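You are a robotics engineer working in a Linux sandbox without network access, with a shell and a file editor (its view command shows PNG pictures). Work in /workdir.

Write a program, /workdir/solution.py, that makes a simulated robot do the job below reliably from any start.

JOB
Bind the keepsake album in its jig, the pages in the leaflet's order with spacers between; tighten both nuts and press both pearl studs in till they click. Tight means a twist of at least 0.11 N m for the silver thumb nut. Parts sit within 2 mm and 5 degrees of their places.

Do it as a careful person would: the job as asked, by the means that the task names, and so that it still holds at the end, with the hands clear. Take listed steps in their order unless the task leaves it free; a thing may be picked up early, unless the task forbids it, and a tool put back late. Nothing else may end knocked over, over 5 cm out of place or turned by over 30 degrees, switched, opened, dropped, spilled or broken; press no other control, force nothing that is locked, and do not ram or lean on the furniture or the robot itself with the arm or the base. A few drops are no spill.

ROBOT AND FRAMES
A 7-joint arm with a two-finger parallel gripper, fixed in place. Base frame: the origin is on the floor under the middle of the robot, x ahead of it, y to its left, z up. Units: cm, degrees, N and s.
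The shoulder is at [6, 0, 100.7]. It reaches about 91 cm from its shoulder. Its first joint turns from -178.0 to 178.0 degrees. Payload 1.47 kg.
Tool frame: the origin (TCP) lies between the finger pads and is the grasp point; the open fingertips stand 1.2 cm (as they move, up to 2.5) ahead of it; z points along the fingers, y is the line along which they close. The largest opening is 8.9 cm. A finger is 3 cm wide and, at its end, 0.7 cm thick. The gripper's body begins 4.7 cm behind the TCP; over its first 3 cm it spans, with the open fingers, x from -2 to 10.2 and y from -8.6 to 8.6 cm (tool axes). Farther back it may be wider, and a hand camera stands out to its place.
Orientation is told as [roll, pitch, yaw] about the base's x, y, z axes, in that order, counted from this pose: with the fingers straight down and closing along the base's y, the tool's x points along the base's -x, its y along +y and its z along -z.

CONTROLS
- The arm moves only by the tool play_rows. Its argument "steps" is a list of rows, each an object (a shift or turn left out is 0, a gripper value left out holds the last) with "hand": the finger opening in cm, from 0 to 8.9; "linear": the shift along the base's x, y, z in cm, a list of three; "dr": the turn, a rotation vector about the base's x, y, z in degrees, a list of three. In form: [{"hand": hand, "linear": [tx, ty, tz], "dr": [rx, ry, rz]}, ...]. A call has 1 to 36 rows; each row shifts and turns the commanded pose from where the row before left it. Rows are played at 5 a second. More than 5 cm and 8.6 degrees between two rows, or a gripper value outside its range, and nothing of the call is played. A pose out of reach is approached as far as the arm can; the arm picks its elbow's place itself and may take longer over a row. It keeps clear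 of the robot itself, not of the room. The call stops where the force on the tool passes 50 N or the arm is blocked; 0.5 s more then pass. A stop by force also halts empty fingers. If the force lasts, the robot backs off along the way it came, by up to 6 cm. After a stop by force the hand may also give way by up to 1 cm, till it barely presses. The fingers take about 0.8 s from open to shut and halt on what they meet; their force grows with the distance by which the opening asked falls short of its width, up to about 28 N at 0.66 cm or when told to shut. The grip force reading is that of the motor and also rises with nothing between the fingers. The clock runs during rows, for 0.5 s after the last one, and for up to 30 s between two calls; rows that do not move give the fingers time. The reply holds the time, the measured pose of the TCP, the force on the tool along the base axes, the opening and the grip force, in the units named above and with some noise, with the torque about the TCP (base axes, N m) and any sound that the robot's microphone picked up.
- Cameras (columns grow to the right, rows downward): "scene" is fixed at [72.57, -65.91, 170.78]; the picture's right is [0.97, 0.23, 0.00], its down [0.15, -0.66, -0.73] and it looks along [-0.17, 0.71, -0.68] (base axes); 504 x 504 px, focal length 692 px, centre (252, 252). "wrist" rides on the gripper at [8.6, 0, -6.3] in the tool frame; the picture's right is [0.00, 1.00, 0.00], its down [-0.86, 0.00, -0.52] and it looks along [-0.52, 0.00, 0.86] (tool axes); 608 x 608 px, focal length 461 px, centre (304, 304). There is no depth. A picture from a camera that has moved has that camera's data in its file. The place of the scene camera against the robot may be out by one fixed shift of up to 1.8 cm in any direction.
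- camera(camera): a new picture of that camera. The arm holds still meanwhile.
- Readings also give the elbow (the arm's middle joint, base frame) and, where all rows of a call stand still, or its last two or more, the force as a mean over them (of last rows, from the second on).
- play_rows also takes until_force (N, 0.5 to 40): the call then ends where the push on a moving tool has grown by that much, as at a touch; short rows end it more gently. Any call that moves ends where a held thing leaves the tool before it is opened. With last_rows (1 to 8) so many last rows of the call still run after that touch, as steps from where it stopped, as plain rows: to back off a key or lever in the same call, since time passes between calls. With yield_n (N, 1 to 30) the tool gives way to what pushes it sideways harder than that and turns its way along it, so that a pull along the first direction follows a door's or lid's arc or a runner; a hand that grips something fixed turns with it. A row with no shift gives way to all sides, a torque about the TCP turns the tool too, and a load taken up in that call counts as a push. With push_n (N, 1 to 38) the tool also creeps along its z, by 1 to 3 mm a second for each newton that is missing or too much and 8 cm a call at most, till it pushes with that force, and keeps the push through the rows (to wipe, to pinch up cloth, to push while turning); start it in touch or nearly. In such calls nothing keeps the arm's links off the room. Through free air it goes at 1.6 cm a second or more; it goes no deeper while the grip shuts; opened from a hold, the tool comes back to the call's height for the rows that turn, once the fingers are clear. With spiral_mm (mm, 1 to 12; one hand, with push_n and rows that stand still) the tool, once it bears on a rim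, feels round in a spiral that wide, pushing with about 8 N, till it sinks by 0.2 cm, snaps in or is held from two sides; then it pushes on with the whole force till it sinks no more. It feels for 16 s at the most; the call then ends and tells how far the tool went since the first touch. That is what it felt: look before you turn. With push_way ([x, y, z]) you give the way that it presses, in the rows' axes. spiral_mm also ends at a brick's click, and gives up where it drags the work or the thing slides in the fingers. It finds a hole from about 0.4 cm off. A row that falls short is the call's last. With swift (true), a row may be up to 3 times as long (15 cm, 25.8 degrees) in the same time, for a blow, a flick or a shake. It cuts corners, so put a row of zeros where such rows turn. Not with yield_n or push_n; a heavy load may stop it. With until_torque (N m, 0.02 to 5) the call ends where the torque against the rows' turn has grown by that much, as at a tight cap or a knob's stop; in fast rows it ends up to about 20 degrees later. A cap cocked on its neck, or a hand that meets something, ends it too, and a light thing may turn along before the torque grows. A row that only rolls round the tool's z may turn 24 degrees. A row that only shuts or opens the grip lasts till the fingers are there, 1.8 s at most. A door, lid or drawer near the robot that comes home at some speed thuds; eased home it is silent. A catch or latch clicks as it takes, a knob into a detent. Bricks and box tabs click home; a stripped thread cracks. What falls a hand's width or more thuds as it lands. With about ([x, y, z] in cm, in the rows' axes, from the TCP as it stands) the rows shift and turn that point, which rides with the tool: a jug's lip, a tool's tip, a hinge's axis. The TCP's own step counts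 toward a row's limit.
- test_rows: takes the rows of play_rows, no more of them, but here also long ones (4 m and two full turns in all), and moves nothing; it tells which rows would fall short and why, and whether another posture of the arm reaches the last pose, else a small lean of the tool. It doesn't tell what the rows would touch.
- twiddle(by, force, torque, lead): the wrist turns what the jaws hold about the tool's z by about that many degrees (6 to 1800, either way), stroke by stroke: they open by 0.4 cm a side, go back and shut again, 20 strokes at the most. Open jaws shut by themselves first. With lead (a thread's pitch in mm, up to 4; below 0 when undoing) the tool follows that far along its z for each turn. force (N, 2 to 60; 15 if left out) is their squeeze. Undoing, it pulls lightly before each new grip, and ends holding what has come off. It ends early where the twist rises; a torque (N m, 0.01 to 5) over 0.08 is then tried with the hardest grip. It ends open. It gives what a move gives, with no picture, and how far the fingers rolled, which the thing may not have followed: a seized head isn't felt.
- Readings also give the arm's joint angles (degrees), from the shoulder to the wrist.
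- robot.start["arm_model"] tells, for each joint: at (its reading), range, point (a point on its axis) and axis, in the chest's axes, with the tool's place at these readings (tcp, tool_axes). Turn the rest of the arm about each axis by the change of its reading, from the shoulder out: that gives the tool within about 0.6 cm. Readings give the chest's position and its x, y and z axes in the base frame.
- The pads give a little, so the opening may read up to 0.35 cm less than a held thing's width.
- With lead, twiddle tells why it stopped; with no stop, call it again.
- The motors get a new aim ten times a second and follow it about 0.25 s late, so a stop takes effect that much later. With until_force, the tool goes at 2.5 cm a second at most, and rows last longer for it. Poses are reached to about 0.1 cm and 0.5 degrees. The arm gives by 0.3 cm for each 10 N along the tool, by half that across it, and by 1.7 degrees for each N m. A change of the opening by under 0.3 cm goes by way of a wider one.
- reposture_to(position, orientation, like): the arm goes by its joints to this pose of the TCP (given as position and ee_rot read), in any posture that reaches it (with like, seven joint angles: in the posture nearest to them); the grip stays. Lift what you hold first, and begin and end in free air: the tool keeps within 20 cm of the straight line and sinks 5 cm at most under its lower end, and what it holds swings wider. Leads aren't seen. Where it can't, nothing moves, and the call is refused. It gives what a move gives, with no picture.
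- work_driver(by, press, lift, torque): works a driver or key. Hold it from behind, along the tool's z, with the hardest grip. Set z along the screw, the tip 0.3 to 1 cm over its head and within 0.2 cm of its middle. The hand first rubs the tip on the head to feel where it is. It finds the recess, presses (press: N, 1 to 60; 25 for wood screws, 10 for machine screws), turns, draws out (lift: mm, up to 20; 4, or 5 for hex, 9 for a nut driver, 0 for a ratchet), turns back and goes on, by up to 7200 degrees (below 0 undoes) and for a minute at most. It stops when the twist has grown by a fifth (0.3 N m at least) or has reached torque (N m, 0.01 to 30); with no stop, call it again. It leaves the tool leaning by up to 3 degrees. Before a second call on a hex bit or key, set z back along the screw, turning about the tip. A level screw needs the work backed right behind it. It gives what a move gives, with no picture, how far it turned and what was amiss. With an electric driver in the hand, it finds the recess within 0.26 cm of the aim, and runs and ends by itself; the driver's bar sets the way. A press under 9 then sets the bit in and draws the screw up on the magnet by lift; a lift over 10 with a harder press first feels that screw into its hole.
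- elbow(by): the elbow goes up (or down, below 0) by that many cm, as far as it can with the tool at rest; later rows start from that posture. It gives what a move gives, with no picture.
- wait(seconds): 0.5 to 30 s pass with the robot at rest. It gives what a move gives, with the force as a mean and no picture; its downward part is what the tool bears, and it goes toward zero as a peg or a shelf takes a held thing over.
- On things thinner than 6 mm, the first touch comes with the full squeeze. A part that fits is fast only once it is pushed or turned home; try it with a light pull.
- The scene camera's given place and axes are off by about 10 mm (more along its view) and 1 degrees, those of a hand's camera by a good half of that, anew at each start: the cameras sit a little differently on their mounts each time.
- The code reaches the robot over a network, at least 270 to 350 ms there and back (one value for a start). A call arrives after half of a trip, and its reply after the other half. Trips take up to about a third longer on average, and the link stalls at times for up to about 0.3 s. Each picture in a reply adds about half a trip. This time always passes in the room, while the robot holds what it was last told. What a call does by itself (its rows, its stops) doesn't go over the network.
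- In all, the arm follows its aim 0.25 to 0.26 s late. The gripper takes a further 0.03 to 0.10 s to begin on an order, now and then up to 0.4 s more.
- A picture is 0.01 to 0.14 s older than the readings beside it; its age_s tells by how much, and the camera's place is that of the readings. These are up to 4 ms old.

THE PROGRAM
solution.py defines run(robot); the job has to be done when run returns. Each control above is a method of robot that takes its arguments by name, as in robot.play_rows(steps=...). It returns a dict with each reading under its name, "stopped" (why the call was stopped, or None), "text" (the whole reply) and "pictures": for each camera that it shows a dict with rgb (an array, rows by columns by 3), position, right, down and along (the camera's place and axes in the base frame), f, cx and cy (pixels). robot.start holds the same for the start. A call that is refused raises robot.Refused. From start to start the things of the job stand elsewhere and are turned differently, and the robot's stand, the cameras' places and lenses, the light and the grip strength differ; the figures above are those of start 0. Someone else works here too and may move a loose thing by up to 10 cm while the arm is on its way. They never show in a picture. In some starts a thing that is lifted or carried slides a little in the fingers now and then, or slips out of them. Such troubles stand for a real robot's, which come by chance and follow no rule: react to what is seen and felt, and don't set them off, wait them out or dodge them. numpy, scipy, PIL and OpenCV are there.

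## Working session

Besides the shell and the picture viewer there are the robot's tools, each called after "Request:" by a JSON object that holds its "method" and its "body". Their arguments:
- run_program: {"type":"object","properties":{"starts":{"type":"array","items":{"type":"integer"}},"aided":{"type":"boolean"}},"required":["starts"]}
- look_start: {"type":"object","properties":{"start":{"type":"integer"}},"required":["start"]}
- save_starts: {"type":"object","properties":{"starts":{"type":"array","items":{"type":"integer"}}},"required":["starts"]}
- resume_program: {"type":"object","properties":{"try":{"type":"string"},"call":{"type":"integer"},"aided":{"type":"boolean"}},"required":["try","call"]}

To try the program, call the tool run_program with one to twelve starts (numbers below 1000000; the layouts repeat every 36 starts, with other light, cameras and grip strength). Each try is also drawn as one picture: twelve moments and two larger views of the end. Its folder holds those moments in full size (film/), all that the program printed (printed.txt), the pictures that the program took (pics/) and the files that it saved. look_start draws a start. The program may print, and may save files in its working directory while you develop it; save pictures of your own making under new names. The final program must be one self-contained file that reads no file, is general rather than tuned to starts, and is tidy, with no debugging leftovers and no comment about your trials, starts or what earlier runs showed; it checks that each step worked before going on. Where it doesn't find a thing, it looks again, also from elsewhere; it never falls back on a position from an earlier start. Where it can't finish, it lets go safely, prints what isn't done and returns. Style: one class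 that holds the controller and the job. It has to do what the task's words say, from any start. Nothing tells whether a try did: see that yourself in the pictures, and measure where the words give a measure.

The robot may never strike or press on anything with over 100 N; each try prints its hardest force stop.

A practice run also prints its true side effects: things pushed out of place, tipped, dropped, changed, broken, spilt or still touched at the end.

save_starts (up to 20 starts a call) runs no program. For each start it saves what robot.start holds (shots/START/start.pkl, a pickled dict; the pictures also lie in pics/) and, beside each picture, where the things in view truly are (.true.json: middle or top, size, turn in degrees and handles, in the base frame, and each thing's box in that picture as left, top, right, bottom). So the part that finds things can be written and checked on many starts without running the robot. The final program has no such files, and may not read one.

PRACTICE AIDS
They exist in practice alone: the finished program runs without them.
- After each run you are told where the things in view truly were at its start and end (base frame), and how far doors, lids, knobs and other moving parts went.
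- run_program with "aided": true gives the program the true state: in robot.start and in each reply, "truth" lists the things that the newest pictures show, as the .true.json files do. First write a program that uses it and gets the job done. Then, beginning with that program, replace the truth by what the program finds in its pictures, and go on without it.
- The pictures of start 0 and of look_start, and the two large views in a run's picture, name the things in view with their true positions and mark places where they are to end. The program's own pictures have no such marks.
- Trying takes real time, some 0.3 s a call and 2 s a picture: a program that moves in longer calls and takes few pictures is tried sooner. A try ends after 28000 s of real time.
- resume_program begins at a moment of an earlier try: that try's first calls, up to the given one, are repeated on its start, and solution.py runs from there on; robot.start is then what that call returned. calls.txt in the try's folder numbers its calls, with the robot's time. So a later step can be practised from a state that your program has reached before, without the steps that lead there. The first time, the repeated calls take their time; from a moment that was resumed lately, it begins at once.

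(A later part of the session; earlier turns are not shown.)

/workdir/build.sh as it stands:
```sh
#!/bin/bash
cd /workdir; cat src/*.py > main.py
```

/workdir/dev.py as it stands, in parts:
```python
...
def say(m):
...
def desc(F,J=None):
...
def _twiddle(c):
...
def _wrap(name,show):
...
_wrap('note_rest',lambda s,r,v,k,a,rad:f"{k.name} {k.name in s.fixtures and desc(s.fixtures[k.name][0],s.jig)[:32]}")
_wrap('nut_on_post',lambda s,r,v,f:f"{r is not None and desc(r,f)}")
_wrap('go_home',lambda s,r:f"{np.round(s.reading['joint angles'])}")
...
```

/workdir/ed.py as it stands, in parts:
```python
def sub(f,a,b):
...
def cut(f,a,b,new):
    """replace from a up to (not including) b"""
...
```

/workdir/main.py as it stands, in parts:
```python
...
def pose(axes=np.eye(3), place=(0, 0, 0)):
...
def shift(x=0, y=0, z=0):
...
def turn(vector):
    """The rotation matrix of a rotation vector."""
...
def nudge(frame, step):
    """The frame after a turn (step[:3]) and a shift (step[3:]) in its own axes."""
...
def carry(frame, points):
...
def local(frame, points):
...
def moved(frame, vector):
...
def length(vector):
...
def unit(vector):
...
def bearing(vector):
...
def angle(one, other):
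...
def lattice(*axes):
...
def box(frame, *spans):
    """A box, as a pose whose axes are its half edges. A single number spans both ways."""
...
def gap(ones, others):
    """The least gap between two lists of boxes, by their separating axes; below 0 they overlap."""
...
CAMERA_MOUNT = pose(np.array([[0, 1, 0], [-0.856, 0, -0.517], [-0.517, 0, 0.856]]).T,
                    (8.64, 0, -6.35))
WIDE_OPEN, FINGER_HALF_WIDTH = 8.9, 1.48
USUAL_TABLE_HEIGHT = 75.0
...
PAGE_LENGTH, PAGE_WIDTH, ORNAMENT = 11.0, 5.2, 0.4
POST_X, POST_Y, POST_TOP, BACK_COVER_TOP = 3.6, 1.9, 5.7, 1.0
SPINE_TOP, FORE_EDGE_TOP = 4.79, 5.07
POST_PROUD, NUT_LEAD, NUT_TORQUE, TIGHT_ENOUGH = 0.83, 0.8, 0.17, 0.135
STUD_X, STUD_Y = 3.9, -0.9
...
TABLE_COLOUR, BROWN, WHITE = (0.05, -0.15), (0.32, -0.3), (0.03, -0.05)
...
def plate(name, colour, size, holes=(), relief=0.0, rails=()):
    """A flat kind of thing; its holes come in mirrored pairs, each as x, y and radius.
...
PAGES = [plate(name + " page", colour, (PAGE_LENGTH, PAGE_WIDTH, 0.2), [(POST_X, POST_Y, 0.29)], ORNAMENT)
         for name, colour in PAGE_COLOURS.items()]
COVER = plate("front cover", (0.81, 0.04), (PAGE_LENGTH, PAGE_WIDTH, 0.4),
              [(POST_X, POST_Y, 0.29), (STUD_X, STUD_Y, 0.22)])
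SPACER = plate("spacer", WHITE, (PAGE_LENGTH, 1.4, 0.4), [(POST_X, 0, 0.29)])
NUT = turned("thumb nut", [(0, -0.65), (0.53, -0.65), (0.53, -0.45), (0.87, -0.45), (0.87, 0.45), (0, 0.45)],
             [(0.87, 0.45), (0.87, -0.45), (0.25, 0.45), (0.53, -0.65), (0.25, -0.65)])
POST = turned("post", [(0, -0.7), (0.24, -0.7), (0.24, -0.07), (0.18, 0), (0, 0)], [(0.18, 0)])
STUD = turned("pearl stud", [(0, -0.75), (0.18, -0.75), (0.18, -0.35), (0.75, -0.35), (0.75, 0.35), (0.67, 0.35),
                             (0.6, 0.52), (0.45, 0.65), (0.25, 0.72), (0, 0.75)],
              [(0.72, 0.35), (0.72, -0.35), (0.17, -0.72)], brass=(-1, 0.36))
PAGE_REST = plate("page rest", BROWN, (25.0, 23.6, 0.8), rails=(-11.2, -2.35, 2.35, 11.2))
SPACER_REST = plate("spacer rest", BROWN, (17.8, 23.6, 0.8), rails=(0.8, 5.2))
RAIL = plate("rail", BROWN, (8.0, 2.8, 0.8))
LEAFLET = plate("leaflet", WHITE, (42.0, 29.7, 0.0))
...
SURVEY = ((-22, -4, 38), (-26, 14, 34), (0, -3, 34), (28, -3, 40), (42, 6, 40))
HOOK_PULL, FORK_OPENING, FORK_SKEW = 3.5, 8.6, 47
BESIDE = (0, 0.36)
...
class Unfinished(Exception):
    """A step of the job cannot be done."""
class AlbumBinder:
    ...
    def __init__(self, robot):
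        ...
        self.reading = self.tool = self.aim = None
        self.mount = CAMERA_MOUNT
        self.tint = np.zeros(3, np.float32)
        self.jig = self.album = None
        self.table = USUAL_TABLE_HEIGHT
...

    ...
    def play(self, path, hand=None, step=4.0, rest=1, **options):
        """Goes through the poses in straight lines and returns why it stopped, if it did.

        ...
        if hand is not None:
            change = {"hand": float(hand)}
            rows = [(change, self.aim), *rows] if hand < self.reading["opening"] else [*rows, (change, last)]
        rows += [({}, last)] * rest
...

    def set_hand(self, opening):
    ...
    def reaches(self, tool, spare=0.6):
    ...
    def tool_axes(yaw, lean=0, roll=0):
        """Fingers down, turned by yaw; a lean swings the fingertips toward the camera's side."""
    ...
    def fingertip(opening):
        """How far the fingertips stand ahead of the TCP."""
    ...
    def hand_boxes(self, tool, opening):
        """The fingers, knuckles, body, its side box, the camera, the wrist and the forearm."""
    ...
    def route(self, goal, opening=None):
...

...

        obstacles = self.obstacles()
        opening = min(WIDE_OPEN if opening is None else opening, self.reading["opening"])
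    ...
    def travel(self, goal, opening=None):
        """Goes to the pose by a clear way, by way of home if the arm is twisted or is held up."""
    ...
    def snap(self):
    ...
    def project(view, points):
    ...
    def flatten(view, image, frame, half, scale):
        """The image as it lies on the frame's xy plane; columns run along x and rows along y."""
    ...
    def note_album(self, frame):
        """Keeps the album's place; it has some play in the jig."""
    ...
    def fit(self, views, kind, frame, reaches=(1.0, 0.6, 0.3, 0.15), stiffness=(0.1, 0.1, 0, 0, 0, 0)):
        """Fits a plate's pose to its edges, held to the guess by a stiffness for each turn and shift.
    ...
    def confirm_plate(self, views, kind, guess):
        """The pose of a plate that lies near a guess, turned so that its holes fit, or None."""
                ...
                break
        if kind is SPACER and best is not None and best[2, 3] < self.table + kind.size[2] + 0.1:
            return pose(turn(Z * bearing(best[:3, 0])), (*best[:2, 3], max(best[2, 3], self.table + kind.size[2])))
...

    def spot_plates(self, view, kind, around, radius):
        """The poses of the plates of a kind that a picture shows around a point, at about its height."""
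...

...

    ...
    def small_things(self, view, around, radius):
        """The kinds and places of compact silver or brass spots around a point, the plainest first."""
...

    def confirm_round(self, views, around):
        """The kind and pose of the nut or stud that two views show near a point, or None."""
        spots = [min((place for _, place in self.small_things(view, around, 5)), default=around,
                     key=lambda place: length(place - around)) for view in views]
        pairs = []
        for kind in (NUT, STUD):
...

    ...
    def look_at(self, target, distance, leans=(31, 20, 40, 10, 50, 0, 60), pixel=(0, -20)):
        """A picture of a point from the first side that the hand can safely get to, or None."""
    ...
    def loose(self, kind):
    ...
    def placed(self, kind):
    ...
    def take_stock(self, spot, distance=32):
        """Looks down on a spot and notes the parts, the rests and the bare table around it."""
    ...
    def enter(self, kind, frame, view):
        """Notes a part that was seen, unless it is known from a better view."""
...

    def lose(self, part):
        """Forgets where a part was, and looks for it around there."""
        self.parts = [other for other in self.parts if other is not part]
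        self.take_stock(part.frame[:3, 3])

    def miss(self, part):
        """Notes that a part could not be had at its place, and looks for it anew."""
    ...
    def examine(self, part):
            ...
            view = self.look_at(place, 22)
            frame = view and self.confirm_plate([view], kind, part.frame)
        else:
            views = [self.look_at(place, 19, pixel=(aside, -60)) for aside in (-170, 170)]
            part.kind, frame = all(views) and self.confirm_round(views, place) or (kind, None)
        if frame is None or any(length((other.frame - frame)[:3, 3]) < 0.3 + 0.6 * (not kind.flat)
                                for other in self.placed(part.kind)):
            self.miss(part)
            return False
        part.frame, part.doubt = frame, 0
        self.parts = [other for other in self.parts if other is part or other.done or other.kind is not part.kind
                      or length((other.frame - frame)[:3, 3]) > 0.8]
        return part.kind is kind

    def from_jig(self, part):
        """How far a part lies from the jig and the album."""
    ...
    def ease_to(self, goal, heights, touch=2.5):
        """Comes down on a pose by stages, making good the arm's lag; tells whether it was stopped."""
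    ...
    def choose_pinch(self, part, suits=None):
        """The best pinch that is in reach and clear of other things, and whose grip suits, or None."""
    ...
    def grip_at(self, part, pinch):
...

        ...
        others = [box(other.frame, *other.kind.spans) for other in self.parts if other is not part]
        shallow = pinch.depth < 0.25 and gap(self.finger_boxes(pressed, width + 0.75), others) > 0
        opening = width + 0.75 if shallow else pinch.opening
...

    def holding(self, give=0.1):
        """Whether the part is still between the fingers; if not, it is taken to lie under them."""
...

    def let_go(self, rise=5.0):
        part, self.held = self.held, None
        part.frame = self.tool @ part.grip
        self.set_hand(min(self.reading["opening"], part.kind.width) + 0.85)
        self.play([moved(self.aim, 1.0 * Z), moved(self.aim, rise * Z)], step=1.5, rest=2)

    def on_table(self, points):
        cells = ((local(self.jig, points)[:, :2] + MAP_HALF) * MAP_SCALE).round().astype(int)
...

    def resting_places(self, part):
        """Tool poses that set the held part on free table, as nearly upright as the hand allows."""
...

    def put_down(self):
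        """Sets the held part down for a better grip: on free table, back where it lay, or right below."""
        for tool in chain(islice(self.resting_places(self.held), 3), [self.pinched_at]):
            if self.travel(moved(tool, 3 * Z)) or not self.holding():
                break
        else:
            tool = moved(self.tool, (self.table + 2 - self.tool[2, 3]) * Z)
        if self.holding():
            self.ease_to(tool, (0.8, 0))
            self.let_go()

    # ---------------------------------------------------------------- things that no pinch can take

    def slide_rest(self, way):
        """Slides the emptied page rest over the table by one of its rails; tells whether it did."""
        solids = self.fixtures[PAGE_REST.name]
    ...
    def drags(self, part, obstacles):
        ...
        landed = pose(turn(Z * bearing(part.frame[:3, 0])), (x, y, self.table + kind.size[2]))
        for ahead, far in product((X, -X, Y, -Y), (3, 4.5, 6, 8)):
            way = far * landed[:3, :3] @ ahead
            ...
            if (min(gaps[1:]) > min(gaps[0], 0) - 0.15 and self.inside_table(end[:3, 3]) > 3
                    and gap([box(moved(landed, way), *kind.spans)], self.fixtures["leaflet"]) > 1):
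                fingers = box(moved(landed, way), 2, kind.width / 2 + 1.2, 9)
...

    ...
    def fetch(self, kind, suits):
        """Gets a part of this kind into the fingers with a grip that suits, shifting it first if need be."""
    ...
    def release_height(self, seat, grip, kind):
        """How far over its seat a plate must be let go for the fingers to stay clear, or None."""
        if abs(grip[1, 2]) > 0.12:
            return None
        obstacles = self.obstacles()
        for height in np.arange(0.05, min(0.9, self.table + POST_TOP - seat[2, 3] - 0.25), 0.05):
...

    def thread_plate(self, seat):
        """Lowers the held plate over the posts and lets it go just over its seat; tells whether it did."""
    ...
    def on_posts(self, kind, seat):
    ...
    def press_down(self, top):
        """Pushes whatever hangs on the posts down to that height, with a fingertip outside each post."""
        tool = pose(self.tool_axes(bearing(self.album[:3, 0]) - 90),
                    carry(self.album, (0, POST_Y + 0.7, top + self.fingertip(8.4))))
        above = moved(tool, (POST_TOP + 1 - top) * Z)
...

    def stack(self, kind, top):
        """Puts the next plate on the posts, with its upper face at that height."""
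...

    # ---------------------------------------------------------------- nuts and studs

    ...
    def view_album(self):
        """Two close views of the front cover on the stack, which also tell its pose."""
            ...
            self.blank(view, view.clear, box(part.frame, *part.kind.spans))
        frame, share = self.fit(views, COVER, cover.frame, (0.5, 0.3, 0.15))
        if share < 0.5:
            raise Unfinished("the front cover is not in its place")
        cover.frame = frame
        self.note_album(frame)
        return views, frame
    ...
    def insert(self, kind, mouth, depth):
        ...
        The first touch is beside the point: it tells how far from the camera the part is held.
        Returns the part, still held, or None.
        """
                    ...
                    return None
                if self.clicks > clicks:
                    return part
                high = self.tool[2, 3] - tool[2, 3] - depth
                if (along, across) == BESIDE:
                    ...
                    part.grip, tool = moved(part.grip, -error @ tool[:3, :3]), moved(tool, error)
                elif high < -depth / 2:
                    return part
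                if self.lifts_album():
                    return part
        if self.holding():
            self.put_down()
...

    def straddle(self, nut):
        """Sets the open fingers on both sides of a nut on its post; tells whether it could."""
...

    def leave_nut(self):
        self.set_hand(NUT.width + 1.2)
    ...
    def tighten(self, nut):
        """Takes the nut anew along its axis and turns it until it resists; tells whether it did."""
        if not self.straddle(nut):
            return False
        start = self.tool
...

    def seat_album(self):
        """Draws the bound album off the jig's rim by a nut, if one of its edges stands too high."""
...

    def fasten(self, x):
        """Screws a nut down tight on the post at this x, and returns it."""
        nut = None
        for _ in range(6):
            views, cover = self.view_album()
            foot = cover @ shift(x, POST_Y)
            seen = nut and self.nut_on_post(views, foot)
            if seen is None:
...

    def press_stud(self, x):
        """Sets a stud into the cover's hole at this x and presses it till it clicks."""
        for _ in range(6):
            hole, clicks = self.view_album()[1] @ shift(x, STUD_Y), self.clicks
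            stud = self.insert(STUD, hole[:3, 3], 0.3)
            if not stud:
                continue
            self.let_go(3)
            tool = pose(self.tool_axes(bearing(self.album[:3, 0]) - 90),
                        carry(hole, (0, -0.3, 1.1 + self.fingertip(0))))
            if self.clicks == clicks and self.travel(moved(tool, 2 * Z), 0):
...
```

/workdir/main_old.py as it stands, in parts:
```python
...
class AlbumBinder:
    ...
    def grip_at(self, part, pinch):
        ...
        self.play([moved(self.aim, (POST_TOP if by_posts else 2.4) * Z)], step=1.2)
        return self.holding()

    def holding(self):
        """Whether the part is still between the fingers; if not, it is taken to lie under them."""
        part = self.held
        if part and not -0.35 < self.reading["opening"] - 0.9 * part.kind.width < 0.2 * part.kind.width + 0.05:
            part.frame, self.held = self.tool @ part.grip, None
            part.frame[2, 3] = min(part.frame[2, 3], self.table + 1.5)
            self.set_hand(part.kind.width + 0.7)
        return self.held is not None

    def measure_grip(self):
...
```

```bash
cd /workdir && awk '$1>=944 && $1<=976 || $1>=1126 && $1<=1160' runs/045_start1003/log.txt | sed 's/  */ /g; s/lag.*\] \(stopped\|F\)/\1/; s/\[ *-\?[0-9]* *-\?[0-9]* *-\?[0-9]* *-\?[0-9]* *-\?[0-9]* *-\?[0-9]* *-\?[0-9]*\]$//' | cut -c1-150
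```

```text
944 play [ 9.73 -15.95 2.14] F [-0.3, 0.8, 6.0] o 6.0 
946 play [ 9.75 -16.08 2.32] F [-2.8, -2.0, 9.9] o 5.24 
948 play [ 9.69 -16.33 2.49] F [-0.6, 0.1, -0.2] o 5.24 
950 play [ 9.69 -16.1 4.87] F [0.0, 0.5, 0.2] o 5.24 
950 v79 grip_at: True purple page [ 8.05 -16.08 0.3 ] yaw -0.9 tilt [-0.5 0.1] lean 0 yaw -46 d0.20 o5.24 [ 1.7 -0.03 2.02] pitch -0.1 roll 0.5
953 play [1.78 0.35 9.53] stopped in row 10: the held thing left t F [0.3, -0.2, 0.6] o 4.66 
953 v79 follow: FAILED path 8 stopped in row 10: the held thing left the tool; the commanded pose is now the measured one [ 28. 42. -3. 79. 2. 59. -11
956 play [ -4.72 -18.06 21.99] F [0.1, 0.6, 0.6] o 4.76 
958 v79 go_home: [ 36. -15. -3. 117. -1. 77. -102.]
962 play [1.98 0.01 9.54] F [-0.5, -0.5, -0.4] o 4.76 
962 v80 see_grip: True [1.84 0.25 4.59] pitch -0.0 roll -25.0 (array([1. , 1. , 0.83, 1. , 0.91]), np.float64(-0.15))
966 play [ 10. -16.38 9. ] F [0.8, 0.4, -0.3] o 4.76 
970 play [ 9.74 -16.16 6.55] F [-0.2, 0.1, -0.2] o 4.76 
972 play [ 9.76 -16.23 6.03] F [0.3, -0.1, 0.1] o 4.76 
974 play [ 9.76 -16.23 6.04] F [0.4, -0.4, -0.3] o 5.54 
976 play [ 9.8 -16.28 11.1 ] F [0.0, 0.6, 0.7] o 5.54 
976 v80 put_down: [ 9.8 -16.28 11.1 ] lean 0 yaw -45
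1127 play [ 9.94 -15.97 2.15] F [-3.1, -1.4, 9.2] o 6.02 
1128 play [ 9.94 -15.87 2.3 ] F [-3.7, -2.4, 11.6] o 5.21 
1130 play [ 9.84 -15.91 2.34] F [0.0, 0.7, 0.8] o 5.21 
1132 play [ 9.8 -16.02 4.81] F [-0.8, 0.6, -0.6] o 5.21 
1132 v91 grip_at: True purple page [ 9.94 -15.98 0.33] yaw 0.1 tilt [-0.1 -0.7] lean 1 yaw -225 d0.20 o5.21 [-0.02 0.11 1.97] pitch -0.2 roll -0.1
1133 play [ 7.56 -13.3 5.78] stopped in row 4: the held thing left th F [0.0, 1.3, 0.1] o 4.99 
1133 v91 follow: FAILED path 9 stopped in row 4: the held thing left the tool; the commanded pose is now the measured one [ 23. 27. -9. 111. 6. 42. 55
1136 play [ 3.07 -21.91 21.9 ] F [-0.1, 0.3, -0.3] o 4.79 
1140 v91 go_home: [ 38. -15. -4. 117. -1. 78. -101.]
1147 play [0.31 0.39 9.53] F [1.1, 0.1, 0.9] o 4.79 
1147 v92 see_grip: False [-0.02 0.11 1.97] pitch -0.2 roll -0.1 (array([0.2 , 0.38, 0. ]), np.float64(0.0))
1151 play [ 0.36 0.34 13.51] F [0.2, 0.3, 0.4] o 4.79 
1151 v93 see_grip: False [-0.02 0.11 1.97] pitch -0.2 roll -0.1 (array([], dtype=float64), np.float64(0.0))
1154 play [0.27 0.29 9.5 ] F [0.2, -0.2, -0.3] o 4.79 
```

```bash
cd /workdir && grep -n -A10 "def holding" src/45_pick.py; grep -n "holding(" src/*.py | grep -v "holding()"
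```

```text
128:    def holding(self, give=0.1):
129-        """Whether the part is still between the fingers; if not, it is taken to lie under them."""
130-        part = self.held
131-        if part and not (1 - give) * part.kind.width - 0.35 < self.reading["opening"] < 1.1 * part.kind.width + 0.05:
132-            part.frame, self.held = self.tool @ part.grip, None
133-            part.frame[2, 3] = min(part.frame[2, 3], self.table + 1.5)
134-            self.set_hand(part.kind.width + 0.7)
135-        return self.held is not None
136-
137-    def measure_grip(self):
138-        """Finds how the held part lies in the fingers, if need be in another light; tells whether it could."""
src/45_pick.py:126:        return self.holding(0 if shallow else 0.1)
src/45_pick.py:128:    def holding(self, give=0.1):
```

```bash
cd /workdir && cat > e1.py <<'E'
from ed import *
# holding
sub('45_pick.py','return self.holding(0 if shallow else 0.1)','return self.holding()')
cut('45_pick.py','    def holding(self','            part.frame, self.held = self.tool','''    def holding(self):
        """Whether the part is still between the fingers; if not, it is taken to lie under them."""
        part = self.held
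        if part is None:
            return False
        if "left the tool" in str(self.reading["stopped"]):
            self.play([], rest=3)
        if not max(0.9 * part.kind.width - 0.35, self.asked + 0.12) < self.reading["opening"] < 1.1 * part.kind.width + 0.05:
''')
sub('10_arm.py','''            change = {"hand": float(hand)}
''','''            change, self.asked = {"hand": float(hand)}, hand
''')
sub('10_arm.py','''        self.mount = CAMERA_MOUNT
''','''        self.asked = WIDE_OPEN
        self.mount = CAMERA_MOUNT
''')
sub('10_arm.py','self.jig = self.album = None','self.jig = self.album = self.overview = None')
# pages are put down on rails
sub('45_pick.py','''    def resting_places(self, part):''','''    def rail_places(self, part):
        """Tool poses that lay the held page on a pair of free rails, where it can be pinched deeply."""
        frames = []
        for rest in (rest for rest in (PAGE_REST, SPACER_REST) if rest.name in self.fixtures):
            board = self.fixtures[rest.name][0]
            top = pose(turn(Z * bearing(board[:3, 0])), (*board[:2, 3], self.table + RAIL_TOP + part.kind.size[2]))
            frames += [nudge(top, (0, 0, yaw, x, y, 0)) for x, y, yaw in
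                       product(np.reshape(rest.rails, (-1, 2)).mean(1), range(-8, 9, 2), (0, 180))]
        obstacles, anywhere = self.obstacles(), self.held
        for frame in sorted(frames, key=lambda frame: length((frame - self.tool)[:3, 3])):
            tool = frame @ np.linalg.inv(part.grip)
            if (self.reaches(tool) and self.reaches(moved(tool, 3 * Z))
                    and gap([box(frame, 6, 3.8, (0, 1))] + self.hand_boxes(tool, part.kind.width + 1.2), obstacles) > 0.1
                    and self.choose_pinch(Record(kind=part.kind, frame=frame))):
                yield tool

    def resting_places(self, part):'''.replace("obstacles, anywhere = self.obstacles(), self.held","obstacles = self.obstacles()"))
cut('45_pick.py','    def put_down(self','    # ---------------------------------------------------------------- things that no','''    def put_down(self):
        """Sets the held part down on free rails or table, else where it lay or right below; tells if it did."""
        on_rails = self.rail_places(self.held) if any(self.held.kind is kind for kind in PAGES) else ()
        for tool in chain(islice(on_rails, 2), islice(self.resting_places(self.held), 3), [self.pinched_at]):
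            if self.travel(moved(tool, 3 * Z)) or not self.holding():
                break
        else:
            tool = moved(self.tool, (self.table + 2 - self.tool[2, 3]) * Z)
        if not self.holding():
            return False
        self.ease_to(tool, (0.8, 0))
        self.let_go()
        return True

''')
sub('01_const.py','RAIL = plate("rail", BROWN, (8.0, 2.8, 0.8))','RAIL, RAIL_TOP = plate("rail", BROWN, (8.0, 2.8, 0.8)), 1.65')
sub('60_job.py','''        if abs(grip[1, 2]) > 0.12:
            return None
''','''        if abs(grip[1, 2]) > 0.12:
            return None
''')
cut('60_job.py','    def stack(self','    # ---------------------------------------------------------------- nuts and studs','''    def bite(self, kind, grip):
        """How far the fingertips reach down past the face of a plate that is held so."""
        tips = lattice((-FINGER_HALF_WIDTH, FINGER_HALF_WIDTH), (0,), (self.fingertip(kind.width),))
        return -local(grip, tips)[:, 2].min()

    def stack(self, kind, top):
        """Puts the next plate on the posts, with its upper face at that height."""
        def seat():
            return self.album @ shift(0, POST_Y if kind is SPACER else 0, top)

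        def suits(grip):
            return self.bite(kind, grip) > SHALLOW and self.release_height(seat(), grip, kind) is not None

        for _ in range(5):
            part = self.fetch(kind, suits)
            self.thread_plate(seat())
            if self.holding() and self.put_down():
                continue
            for attempt in range(5):
                frame = self.on_posts(kind, seat())
                if frame is None:
                    break
                if frame[2, 3] < self.table + top + 0.3 and angle(frame[:3, 2], Z) < 4:
                    if kind is not SPACER:
                        self.note_album(frame)
                    part.frame, part.done = seat(), True
                    return
                if attempt and frame[2, 3] < self.table + top + 0.7:
                    downhill = frame[:3, 2] * (1, 1, 0) - 0.02 * self.album[:3, 1]
                    self.shift_album(carry(self.album, (-POST_X, POST_Y, POST_TOP + 0.1)), downhill)
                else:
                    self.press_down(top)
            if frame is not None and frame[2, 3] < self.table + POST_TOP - 0.7:
                raise Unfinished(f"a {kind.name} does not lie flat on the stack")
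        raise Unfinished(f"a {kind.name} would not go onto the posts")

''')
sub('45_pick.py','pinch.depth < 0.25','pinch.depth < SHALLOW')
sub('01_const.py','WIDE_OPEN, FINGER_HALF_WIDTH = 8.9, 1.48','WIDE_OPEN, FINGER_HALF_WIDTH, SHALLOW = 8.9, 1.48, 0.25')
cut('60_job.py','    def straddle(self','    def leave_nut','''    def straddle(self, place):
        """Sets the open fingers on both sides of a post, or of the nut on it; tells whether it could."""
        tool = pose(self.tool_axes(bearing(self.album[:3, 0]) - 90), place + (self.fingertip(NUT.width) - 0.25) * Z)
        return self.travel(moved(tool, 3 * Z), NUT.width + 1.2) and not self.ease_to(tool, (1.6, 1.0, 0))

''')
sub('60_job.py','''        if not self.straddle(nut):
''','''        if not self.straddle(nut.frame[:3, 3]):
''')
cut('60_job.py','    def seat_album(self','    def fasten(self','''    def shift_album(self, handle, way):
        """Draws the album a little by a post or a nut at that place, so that it drops off the jig's rim."""
        if self.straddle(handle):
            self.set_hand(0)
            self.play([moved(self.aim, 0.35 * unit(way))], step=0.1, rest=2, until_force=4)
            self.leave_post()

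    def seat_album(self):
        """Draws the bound album off the jig's rim, if one of its edges stands too high."""
        for _ in range(4):
            cover = self.view_album()[1]
            edges = lattice((-PAGE_LENGTH / 2, PAGE_LENGTH / 2), (-PAGE_WIDTH / 2, PAGE_WIDTH / 2), (0,))
            excess = carry(cover, edges)[:, 2] - self.table - np.tile((FORE_EDGE_TOP, SPINE_TOP), 2)
            if excess.max() < 0.26:
                return
            self.shift_album(carry(cover, (-POST_X, POST_Y, 0.65)), self.album[:3, :3] @ (-excess @ np.sign(edges)))
        raise Unfinished("the album does not lie flat in its jig")

    def standing_at(self, views, kind, foot, heights):
        """The pose of a nut or stud that the views show upright over this pose, at about these heights."""
        fits = [self.fit(views, kind, foot @ shift(z=height), (0.2, 0.12, 0.08), (9, 9, 9, 3, 3, 0))
                for height in heights]
        frame, share = max(fits, key=lambda fit: fit[1])
        x, y, z = local(foot, frame[:3, 3])
        return frame if share > 0.6 and np.hypot(x, y) < kind.width / 6 and z < max(heights) + 0.2 else None

''')
s=open('/workdir/src/60_job.py').read().replace('leave_nut','leave_post').replace('self.nut_on_post(views, foot)','self.standing_at(views, NUT, foot, (0.65, 0.9, 1.15, 1.4))'); open('/workdir/src/60_job.py','w').write(s)
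sub('60_job.py','''        nut = None
        for _ in range(6):''','''        nut = None
        self.take_overview()
        for _ in range(6):''')
cut('60_job.py','    def press_stud(self','            tool = pose(self.tool_axes(bearing(self.album[:3, 0]) - 90),\n                        carry(hole','''    def press_stud(self, x):
        """Sets a stud into the cover's hole at this x and presses it till it clicks."""
        self.take_overview()
        for _ in range(6):
            hole, clicks = self.view_album()[1] @ shift(x, STUD_Y), self.clicks
            stud = self.insert(STUD, hole[:3, 3], 0.3)
            if not stud:
                continue
            self.let_go(3)
''')
sub('60_job.py','''        frame, share = self.fit(views, COVER, cover.frame, (0.5, 0.3, 0.15))
        if share < 0.5:
''','''        frame, share = self.fit(views, COVER, cover.frame, (0.5, 0.3, 0.15))
        if share < 0.5:
            frame, share = self.fit(views, plate(COVER.name, COVER.colour, COVER.size), cover.frame, (0.5, 0.3, 0.15))
        if share < 0.5:
''')
# drags keep off the rests
sub('45_pick.py','''                    and gap([box(moved(landed, way), *kind.spans)], self.fixtures["leaflet"]) > 1):''','''                    and gap([box(moved(landed, way), *kind.spans)], light) > min(0.3, at_first - 0.05)):''')
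sub('45_pick.py','''        for ahead, far in product((X, -X''','''        light = [solid for other in (LEAFLET, PAGE_REST, SPACER_REST) for solid in self.fixtures.get(other.name, ())]
        at_first = gap([box(landed, *kind.spans)], light)
        for ahead, far in product((X, -X''')
sub('45_pick.py','product((X, -X, Y, -Y), (3, 4.5, 6, 8))','product((X, -X, Y, -Y), (2, 3, 4.5, 6, 8))')
# finding fallen round parts
sub('38_rounds.py','''        spots = [min((place for _, place in self.small_things(view, around, 5)), default=around,
                     key=lambda place: length(place - around)) for view in views]
        pairs = []''','''        def nearest(places, point, reach):
            return min((place for place in places if length(place - point) < reach), default=point,
                       key=lambda place: length(place - point))

        seen = [[place for _, place in self.small_things(view, around, 5)] for view in views]
        spots = [nearest(places, nearest(chain(*seen), around, 3), 1.5) for places in seen]
        return self.fit_round(views, spots) or self.fit_round(views, [around, around])

    def fit_round(self, views, spots):
        """The kind and pose of the nut or stud that each of two views shows by its spot, or None."""
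        pairs = []''')
sub('38_rounds.py','''    def confirm_round(self''','''    def changes(self, before, after, plane, radius):
        """The compact places on a plane where two views from the same pose differ, the plainest first."""
        scale, near = 10, np.ones((3, 3))
        old, new = (self.flatten(view, view.colour * np.float32((2, 2, 1)), plane, (radius, radius), scale)
                    for view in (before, after))
        shown = cv2.erode(self.flatten(after, before.clear * after.clear, plane, (radius, radius), scale), np.ones((15, 15)))
        new -= np.median((new - old)[shown > 0.99], 0)
        excess = np.maximum(np.maximum(new - cv2.dilate(old, near), cv2.erode(old, near) - new), 0)
        strength = cv2.GaussianBlur(np.minimum(length(excess), 0.25) * (shown > 0.99), (0, 0), 0.5 * scale)
        strength = cv2.morphologyEx(strength, cv2.MORPH_TOPHAT, np.ones((45, 45)))
        peaks = np.argwhere((strength == cv2.dilate(strength, np.ones((25, 25)))) & (strength > 0.06))
        return [carry(plane, (column / scale - radius, row / scale - radius, 0))
                for row, column in sorted(peaks, key=lambda peak: -strength[tuple(peak)])]

    def confirm_round(self''')
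sub('40_stock.py','''    def lose(self, part):
        """Forgets where a part was, and looks for it around there."""
        self.parts = [other for other in self.parts if other is not part]
        self.take_stock(part.frame[:3, 3])
''','''    def take_overview(self):
        """Keeps a picture of the album and the table around it, with the places of the nuts and studs."""
        view = self.look_at(self.jig[:3, 3], OVERVIEW_DISTANCE)
        self.overview = view and (view, [part.frame[:3, 3] for part in self.parts if not part.kind.flat])

    def note_changes(self, kind):
        """Notes a fallen nut or stud at each place where something has turned up since the overview."""
        before, known = self.overview
        if self.travel(before.tool, WIDE_OPEN):
            view, cover = self.snap(), self.placed(COVER)[0].frame
            eye = view.camera[:3, 3]
            for place in self.changes(before, view, moved(self.jig, 0.9 * Z), 26)[:4]:
                raised = eye + (place - eye) * (eye[2] - cover[2, 3] - 0.8) / (eye[2] - place[2])
                place = raised if (abs(local(cover, raised)) < COVER.size / 2 + Z).all() else place
                if all(length(self.project(view, place) - self.project(view, other)) > 12 for other in known):
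                    self.enter(kind, pose(place=place), view)

    def lose(self, part):
        """Forgets where a part was, and looks for it around there."""
        self.parts = [other for other in self.parts if other is not part]
        self.take_stock(part.frame[:3, 3])
        if self.overview:
            self.note_changes(part.kind)
''')
sub('40_stock.py','''        if frame is None or any(length((other.frame - frame)[:3, 3]) < 0.3 + 0.6 * (not kind.flat)
                                for other in self.placed(part.kind)):
            self.miss(part)
            return False
''','''        others = self.placed(found) + [other for other in self.loose(found) if other.doubt < part.doubt == np.inf]
        if frame is None or any(length((other.frame - frame)[:3, 3]) < (0.3 if kind.flat else 0.9) for other in others):
            self.miss(part)
            return False
''')
sub('40_stock.py','''            frame = view and self.confirm_plate([view], kind, part.frame)''','''            found, frame = kind, view and self.confirm_plate([view], kind, part.frame)''')
sub('40_stock.py','part.kind, frame = all(views)','found, frame = all(views)')
sub('40_stock.py','''        part.frame, part.doubt = frame, 0
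''','''        part.kind, part.frame, part.doubt = found, frame, 0
''')
sub('40_stock.py','return part.kind is kind\n\n    def from_jig','return found is kind\n\n    def from_jig')
sub('01_const.py','HOOK_PULL,','OVERVIEW_DISTANCE = 36\nHOOK_PULL,')
E
python e1.py; ./build.sh; sed -i "s/_wrap('nut_on_post',lambda s,r,v,f:/_wrap('standing_at',lambda s,r,v,k,f,h:/; /leave_nut/d" dev.py; cat >> dev.py <<'E'
_wrap('changes',lambda s,r,*a:f"{[local(s.jig,p)[:2].round(1).tolist() for p in r]}")
_wrap('shift_album',lambda s,r,h,w:f"{w@s.jig[:3,:3]} {s.reading['opening']}")
E
grep -n -A32 "def fasten(self" main.py
```

```text
1755:    def fasten(self, x):
1756-        """Screws a nut down tight on the post at this x, and returns it."""
1757-        nut = None
1758-        self.take_overview()
1759-        for _ in range(6):
1760-            views, cover = self.view_album()
1761-            foot = cover @ shift(x, POST_Y)
1762-            seen = nut and self.standing_at(views, NUT, foot, (0.65, 0.9, 1.15, 1.4))
1763-            if seen is None:
1764-                if nut:
1765-                    self.lose(nut)
1766-                guess = pose(place=carry(foot, POST_PROUD * Z))
1767-                tip, share = self.fit(views, POST, guess, (0.2, 0.12, 0.08), (9, 9, 9, 3, 3, 3))
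1768-                nut = self.insert(NUT, (tip if share > 0.6 else guess)[:3, 3], 0.4)
1769-                if not nut:
1770-                    continue
1771-                self.let_go(3)
1772-            else:
1773-                nut.frame = seen
1774-            if self.tighten(nut):
1775-                nut.frame, nut.done = foot @ shift(z=0.65), True
1776-                return nut
1777-        raise Unfinished("a nut would not go onto its post")
1778-
1779-    def press_stud(self, x):
1780-        """Sets a stud into the cover's hole at this x and presses it till it clicks."""
1781-        self.take_overview()
1782-        for _ in range(6):
1783-            hole, clicks = self.view_album()[1] @ shift(x, STUD_Y), self.clicks
1784-            stud = self.insert(STUD, hole[:3, 3], 0.3)
1785-            if not stud:
1786-                continue
1787-            self.let_go(3)
```

```bash
cd /workdir && cat > e1.py <<'E'
from ed import *
cut('60_job.py','    def standing_at(self','            tool = pose(self.tool_axes(bearing(self.album[:3, 0]) - 90),\n                        carry(hole','''    def standing_at(self, views, kind, foot, heights):
        """The nut or stud last handled, if the views show it upright over this pose at about these heights."""
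        fits = [self.fit(views, kind, foot @ shift(z=height), (0.2, 0.12, 0.08), (9, 9, 9, 3, 3, 0))
                for height in heights]
        frame, share = max(fits, key=lambda fit: fit[1])
        x, y, z = local(foot, frame[:3, 3])
        if share < 0.6 or np.hypot(x, y) > (0.3 if kind is NUT else 0.2) or z > max(heights) + 0.15:
            return None
        part = Record(kind=kind, frame=frame, doubt=np.inf, done=False, grip=None)
        self.parts = [other for other in self.parts if other.done or other.kind is not kind
                      or other.doubt < np.inf and length((other.frame - frame)[:3, 3]) > 1] + [part]
        return part

    def fasten(self, x):
        """Screws a nut down tight on the post at this x, and returns it."""
        self.take_overview()
        for attempt in range(7):
            views, cover = self.view_album()
            foot = cover @ shift(x, POST_Y)
            nut = attempt and self.standing_at(views, NUT, foot, (0.65, 0.9, 1.15, 1.4))
            if not nut:
                guess = pose(place=carry(foot, POST_PROUD * Z))
                tip, share = self.fit(views, POST, guess, (0.2, 0.12, 0.08), (9, 9, 9, 3, 3, 3))
                nut = self.insert(NUT, (tip if share > 0.6 else guess)[:3, 3], 0.4)
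            if nut and self.tighten(nut):
                nut.frame, nut.done = foot @ shift(z=0.65), True
                return nut
        raise Unfinished("a nut would not go onto its post")

    def press_stud(self, x):
        """Sets a stud into the cover's hole at this x and presses it till it clicks."""
        self.take_overview()
        clicks = self.clicks
        for attempt in range(7):
            views, cover = self.view_album()
            hole = cover @ shift(x, STUD_Y)
            stud = attempt and self.standing_at(views, STUD, hole, (0.35, 0.5)) or self.insert(STUD, hole[:3, 3], 0.3)
            if not stud:
                continue
''')
sub('60_job.py','''        Returns the part, still held, or None.''','''        Returns the part, let go there, or None.''')
sub('60_job.py','''                if self.clicks > clicks:
                    return part
''','''                if self.clicks > clicks:
                    return self.let_go(3)
''')
sub('60_job.py','''                elif high < -depth / 2:
                    return part
                if self.lifts_album():
                    return part
''','''                elif high < -depth / 2:
                    return self.let_go(3)
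                if self.lifts_album():
                    return self.let_go(3)
''')
sub('45_pick.py','''    def let_go(self, rise=5.0):
''','''    def let_go(self, rise=5.0):
        """Opens the fingers a little and rises; returns the part."""
''')
sub('45_pick.py','''moved(self.aim, rise * Z)], step=1.5, rest=2)
''','''moved(self.aim, rise * Z)], step=1.5, rest=2)
        return part
''')
cut('35_plates.py','        if kind is SPACER and best is not None','    def spot_plates','''        lying = self.table + kind.size[2] + 0.06
        if best is not None and best[2, 3] < lying + 0.1 and (kind is SPACER or angle(best[:3, 2], Z) < 2):
            return pose(turn(Z * bearing(best[:3, 0])), (*best[:2, 3], lying))
        return best

''')
E
python e1.py; ./build.sh; cat > drop4.py <<'E'
import sys; sys.path.insert(0,'/workdir')
from dev import *
import dev
class Dropper(Dev):
    def follow(s,path,opening=None):
        part=s.held
        if (part and path and len(path)>3 and length(local(s.jig,(path[-1]@part.grip)[:3,3])[:2])<5 and len(s.falls.get(s.step,[]))<(1 if part.kind.flat else 2) and s.rng.random()<(0.3*(part.kind is not SPACER) if part.kind.flat else 0.8)):
            k=max(1,len(path)-s.rng.integers(0,6)); s.play(path[:k],rest=0)
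            s.falls.setdefault(s.step,[]).append(part.kind.name)
            say(f"{s.reading['t']:.0f} DROP {part.kind.name} {k}/{len(path)} {desc(s.tool@part.grip,s.jig)}")
            s.set_hand(part.kind.width+0.8); s.set_hand(max(0,part.kind.width-1.5)); return False
        return super().follow(path,opening)
    @property
    def step(s): return sum(p.done for p in s.parts)
def run(robot):
    c=Dropper(robot); c.falls={}; c.rng=np.random.default_rng(int(robot.start['pictures']['wrist']['rgb'].sum())%100000); dev._twiddle(c)
    c.do_job(); print('t',c.reading['t'],c.step,c.falls)
E
cp drop4.py solution.py; python -m pyflakes main.py 2>&1 | head; rm -rf runs/0[012]*_start* runs/03[0-6]_start*
```

```text
python3.13: No module named pyflakes
```

Request:
{"method": "run_program", "body": {"starts": [222,223,224,225], "aided": true}}

```text
start 222: the program ran to its end; ended at 2164 s after 879 calls; force stops 0; side effects: none; picture: runs/046_start222/film.png
truly, at the start (base frame, cm): spacer strip middle [32.7, 37.1, 75.8], turned -41.0 degrees; pink page middle [76.2, 9.1, 75.9], turned -45.0 degrees; spacer strip middle [35.3, 40.1, 75.8], turned -41.0 degrees; yellow page middle [72.3, 24.5, 75.9], turned -45.0 degrees; spacer strip middle [37.9, 43.1, 75.8], turned -41.0 degrees; green page middle [70.4, 3.3, 75.9], turned -45.0 degrees; spacer strip middle [40.5, 46.2, 75.8], turned -41.0 degrees; blue page middle [66.6, 18.7, 75.9], turned -45.0 degrees; spacer strip middle [43.2, 49.2, 75.8], turned -41.0 degrees; purple page middle [56.4, 15.6, 75.9], turned 165.0 degrees; spacer strip middle [45.8, 52.2, 75.8], turned -41.0 degrees; front cover middle [88.5, 16.1, 75.1], turned -20.0 degrees; pearl stud middle [44.3, 26.2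, 74.8], turned -15.0 degrees; silver thumb nut middle [45.4, 32.8, 74.5], turned 2.0 degrees; pearl stud middle [40.0, 30.1, 74.8], turned 113.0 degrees; spacer rest middle [36.9, 46.7, 74.8], turned -41.0 degrees
truly, at the end (base frame, cm): pink page middle [55.9, 35.8, 75.7], turned -44.0 degrees; yellow page middle [55.9, 35.8, 76.3], turned -44.0 degrees; green page middle [55.9, 35.8, 76.9], turned -44.0 degrees; blue page middle [55.9, 35.9, 77.6], turned -44.0 degrees; purple page middle [55.9, 35.8, 78.2], turned -45.0 degrees; front cover middle [55.9, 35.9, 78.7], turned -45.0 degrees; silver thumb nut middle [59.8, 34.6, 79.4], turned -45.0 degrees; pearl stud middle [52.5, 38.0, 79.4], turned 16.0 degrees; silver thumb nut middle [54.6, 39.7, 79.4], turned -2.0 degrees; pearl stud middle [58.0, 32.5, 79.4], turned 29.0 degrees; back cover middle [55.9, 35.8, 77.2], turned -45.0 degrees; spacer rest middle [36.9, 46.7, 74.8], turned -41.0 degrees
The album is bound.
t 2164.0 16 {1: ['pink page'], 11: ['front cover'], 12: ['thumb nut', 'thumb nut'], 13: ['thumb nut'], 14: ['pearl stud', 'pearl stud'], 15: ['pearl stud']}

start 223: the program ran to its end; ended at 957 s after 383 calls; force stops 0; side effects: none; picture: runs/046_start223/film.png
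truly, at the start (base frame, cm): spacer strip middle [27.2, 30.5, 75.8], turned -45.0 degrees; pink page middle [69.8, 2.1, 75.9], turned -46.0 degrees; spacer strip middle [30.0, 33.3, 75.8], turned -45.0 degrees; yellow page middle [66.2, 17.6, 75.9], turned -46.0 degrees; spacer strip middle [32.9, 36.1, 75.8], turned -45.0 degrees; green page middle [63.9, -3.6, 75.9], turned -46.0 degrees; spacer strip middle [35.7, 39.0, 75.8], turned -45.0 degrees; blue page middle [60.3, 11.8, 75.9], turned -46.0 degrees; spacer strip middle [38.5, 41.8, 75.8], turned -45.0 degrees; purple page middle [54.4, 6.1, 75.9], turned -46.0 degrees; spacer strip middle [41.4, 44.6, 75.8], turned -45.0 degrees; front cover middle [82.6, 1.6, 75.1], turned 132.0 degrees; silver thumb nut middle [39.4, 20.9, 74.5], turned -98.0 degrees; pearl stud middle [36.9, 26.2, 74.8], turned 67.0 degrees; silver thumb nut middle [43.8, 56.3, 74.5], turned -103.0 degrees; pearl stud middle [39.3, 29.0, 74.8], turned -98.0 degrees
truly, at the end (base frame, cm): pink page middle [48.9, 28.7, 75.7], turned -45.0 degrees; spacer strip middle [50.2, 30.0, 75.8], turned -45.0 degrees; yellow page middle [48.9, 28.7, 76.3], turned -45.0 degrees; green page middle [48.9, 28.7, 76.9], turned -45.0 degrees; blue page middle [48.9, 28.7, 77.6], turned -45.0 degrees; spacer strip middle [50.2, 30.0, 77.7], turned -45.0 degrees; purple page middle [48.5, 28.6, 79.0], turned -45.0 degrees; spacer strip middle [41.4, 44.6, 75.8], turned -45.0 degrees; front cover middle [82.6, 1.5, 75.1], turned 132.0 degrees; silver thumb nut middle [39.4, 20.9, 74.5], turned -98.0 degrees; pearl stud middle [36.9, 26.2, 74.8], turned 67.0 degrees; silver thumb nut middle [43.8, 56.3, 74.5], turned -103.0 degrees; pearl stud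 middle [39.3, 29.0, 74.8], turned -98.0 degrees; back cover middle [48.8, 28.7, 77.2], turned -45.0 degrees; spacer rest middle [32.1, 39.7, 74.8], turned -45.0 degrees; album leaflet middle [65.0, 40.7, 87.3], turned -45.0 degrees
Stopped, since a purple page could not be picked up. Not done: stacking the album, tightening the nuts, pressing in the studs, seating the album in its jig.
t 957.3 9 {5: ['green page'], 9: ['purple page']}

start 224: the program ran to its end; ended at 1040 s after 460 calls; force stops 0; side effects: none; picture: runs/046_start224/film.png
truly, at the start (base frame, cm): spacer strip middle [23.7, 34.0, 75.8], turned -45.0 degrees; pink page middle [67.2, 4.1, 75.9], turned -47.0 degrees; spacer strip middle [26.5, 36.8, 75.8], turned -45.0 degrees; yellow page middle [64.0, 19.6, 75.9], turned -47.0 degrees; spacer strip middle [29.3, 39.7, 75.8], turned -45.0 degrees; green page middle [61.2, -1.5, 75.9], turned -47.0 degrees; spacer strip middle [32.2, 42.5, 75.8], turned -45.0 degrees; blue page middle [58.0, 14.0, 75.9], turned -47.0 degrees; spacer strip middle [35.0, 45.3, 75.8], turned -45.0 degrees; purple page middle [51.9, 8.4, 75.9], turned -47.0 degrees; spacer strip middle [37.8, 48.2, 75.8], turned -45.0 degrees; front cover middle [82.9, 8.5, 75.1], turned -161.0 degrees; silver thumb nut middle [41.6, 17.9, 74.5], turned -82.0 degrees; pearl stud middle [16.7, 36.4, 74.8], turned 37.0 degrees; silver thumb nut middle [30.7, 53.0, 75.3], turned 88.0 degrees; pearl stud middle [15.7, 46.6, 74.8], turned -93.0 degrees
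truly, at the end (base frame, cm): pink page middle [45.2, 32.3, 75.7], turned -45.0 degrees; yellow page middle [45.2, 32.3, 76.3], turned -45.0 degrees; green page middle [45.2, 32.3, 77.0], turned -45.0 degrees; spacer strip middle [46.5, 33.6, 77.1], turned -45.0 degrees; blue page middle [45.7, 25.0, 75.8], turned -48.0 degrees; spacer strip middle [35.0, 45.3, 75.8], turned -45.0 degrees; purple page middle [51.9, 8.4, 75.9], turned -47.0 degrees; spacer strip middle [37.8, 48.2, 75.8], turned -45.0 degrees; front cover middle [82.9, 8.5, 75.1], turned -161.0 degrees; silver thumb nut middle [41.6, 17.9, 74.5], turned -82.0 degrees; pearl stud middle [16.7, 36.4, 74.8], turned 37.0 degrees; silver thumb nut middle [30.7, 53.0, 75.3], turned 88.0 degrees; pearl stud middle [15.7, 46.6, 74.8], turned -93.0 degrees; back cover middle [45.2, 32.3, 77.2], turned -45.0 degrees; album leaflet middle [61.5, 44.3, 87.3], turned -45.0 degrees; spacer rest middle [28.6, 43.3, 74.8], turned -45.0 degrees
Stopped, since a blue page could not be picked up. Not done: stacking the album, tightening the nuts, pressing in the studs, seating the album in its jig.
t 1040.0 7 {1: ['pink page'], 7: ['blue page']}

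start 225: the program ran to its end; ended at 2116 s after 847 calls; force stops 0; side effects: none; picture: runs/046_start225/film.png
truly, at the start (base frame, cm): spacer strip middle [30.8, 34.0, 75.8], turned -45.0 degrees; pink page middle [70.4, 8.3, 75.9], turned -48.0 degrees; spacer strip middle [33.6, 36.8, 75.8], turned -45.0 degrees; yellow page middle [67.3, 23.9, 75.9], turned -48.0 degrees; spacer strip middle [36.4, 39.7, 75.8], turned -45.0 degrees; green page middle [64.3, 2.8, 75.9], turned -48.0 degrees; spacer strip middle [39.2, 42.5, 75.8], turned -45.0 degrees; blue page middle [61.2, 18.4, 75.9], turned -48.0 degrees; spacer strip middle [42.1, 45.3, 75.8], turned -45.0 degrees; purple page middle [55.2, 12.8, 75.9], turned -48.0 degrees; spacer strip middle [44.9, 48.2, 75.8], turned -45.0 degrees; front cover middle [80.2, 15.3, 75.4], turned 136.0 degrees; silver thumb nut middle [43.9, 21.0, 74.5], turned -98.0 degrees; pearl stud middle [19.8, 38.9, 74.8], turned -117.0 degrees; silver thumb nut middle [48.7, 22.7, 74.5], turned -97.0 degrees; pearl stud middle [37.5, 24.0, 74.8], turned -2.0 degrees
truly, at the end (base frame, cm): pink page middle [52.4, 32.2, 75.7], turned -45.0 degrees; yellow page middle [52.4, 32.2, 76.3], turned -45.0 degrees; green page middle [52.4, 32.2, 77.0], turned -45.0 degrees; blue page middle [52.4, 32.2, 77.6], turned -45.0 degrees; purple page middle [52.4, 32.3, 78.2], turned -45.0 degrees; front cover middle [52.3, 32.3, 78.7], turned -45.0 degrees; silver thumb nut middle [51.2, 36.1, 79.4], turned 166.0 degrees; pearl stud middle [19.8, 38.9, 74.8], turned -117.0 degrees; silver thumb nut middle [65.2, 32.1, 74.5], turned -123.0 degrees; pearl stud middle [37.5, 24.0, 74.8], turned -2.0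 degrees; back cover middle [52.4, 32.2, 77.2], turned -45.0 degrees; spacer rest middle [35.6, 43.3, 74.8], turned -45.0 degrees; page rest middle [65.7, 13.4, 74.8], turned -48.0 degrees; album leaflet middle [68.6, 44.2, 87.3], turned -45.0 degrees
Stopped, since no thumb nut was found. Not done: tightening the nuts, pressing in the studs, seating the album in its jig.
t 2115.7 13 {3: ['yellow page'], 9: ['purple page'], 12: ['thumb nut', 'thumb nut'], 13: ['thumb nut']}
```

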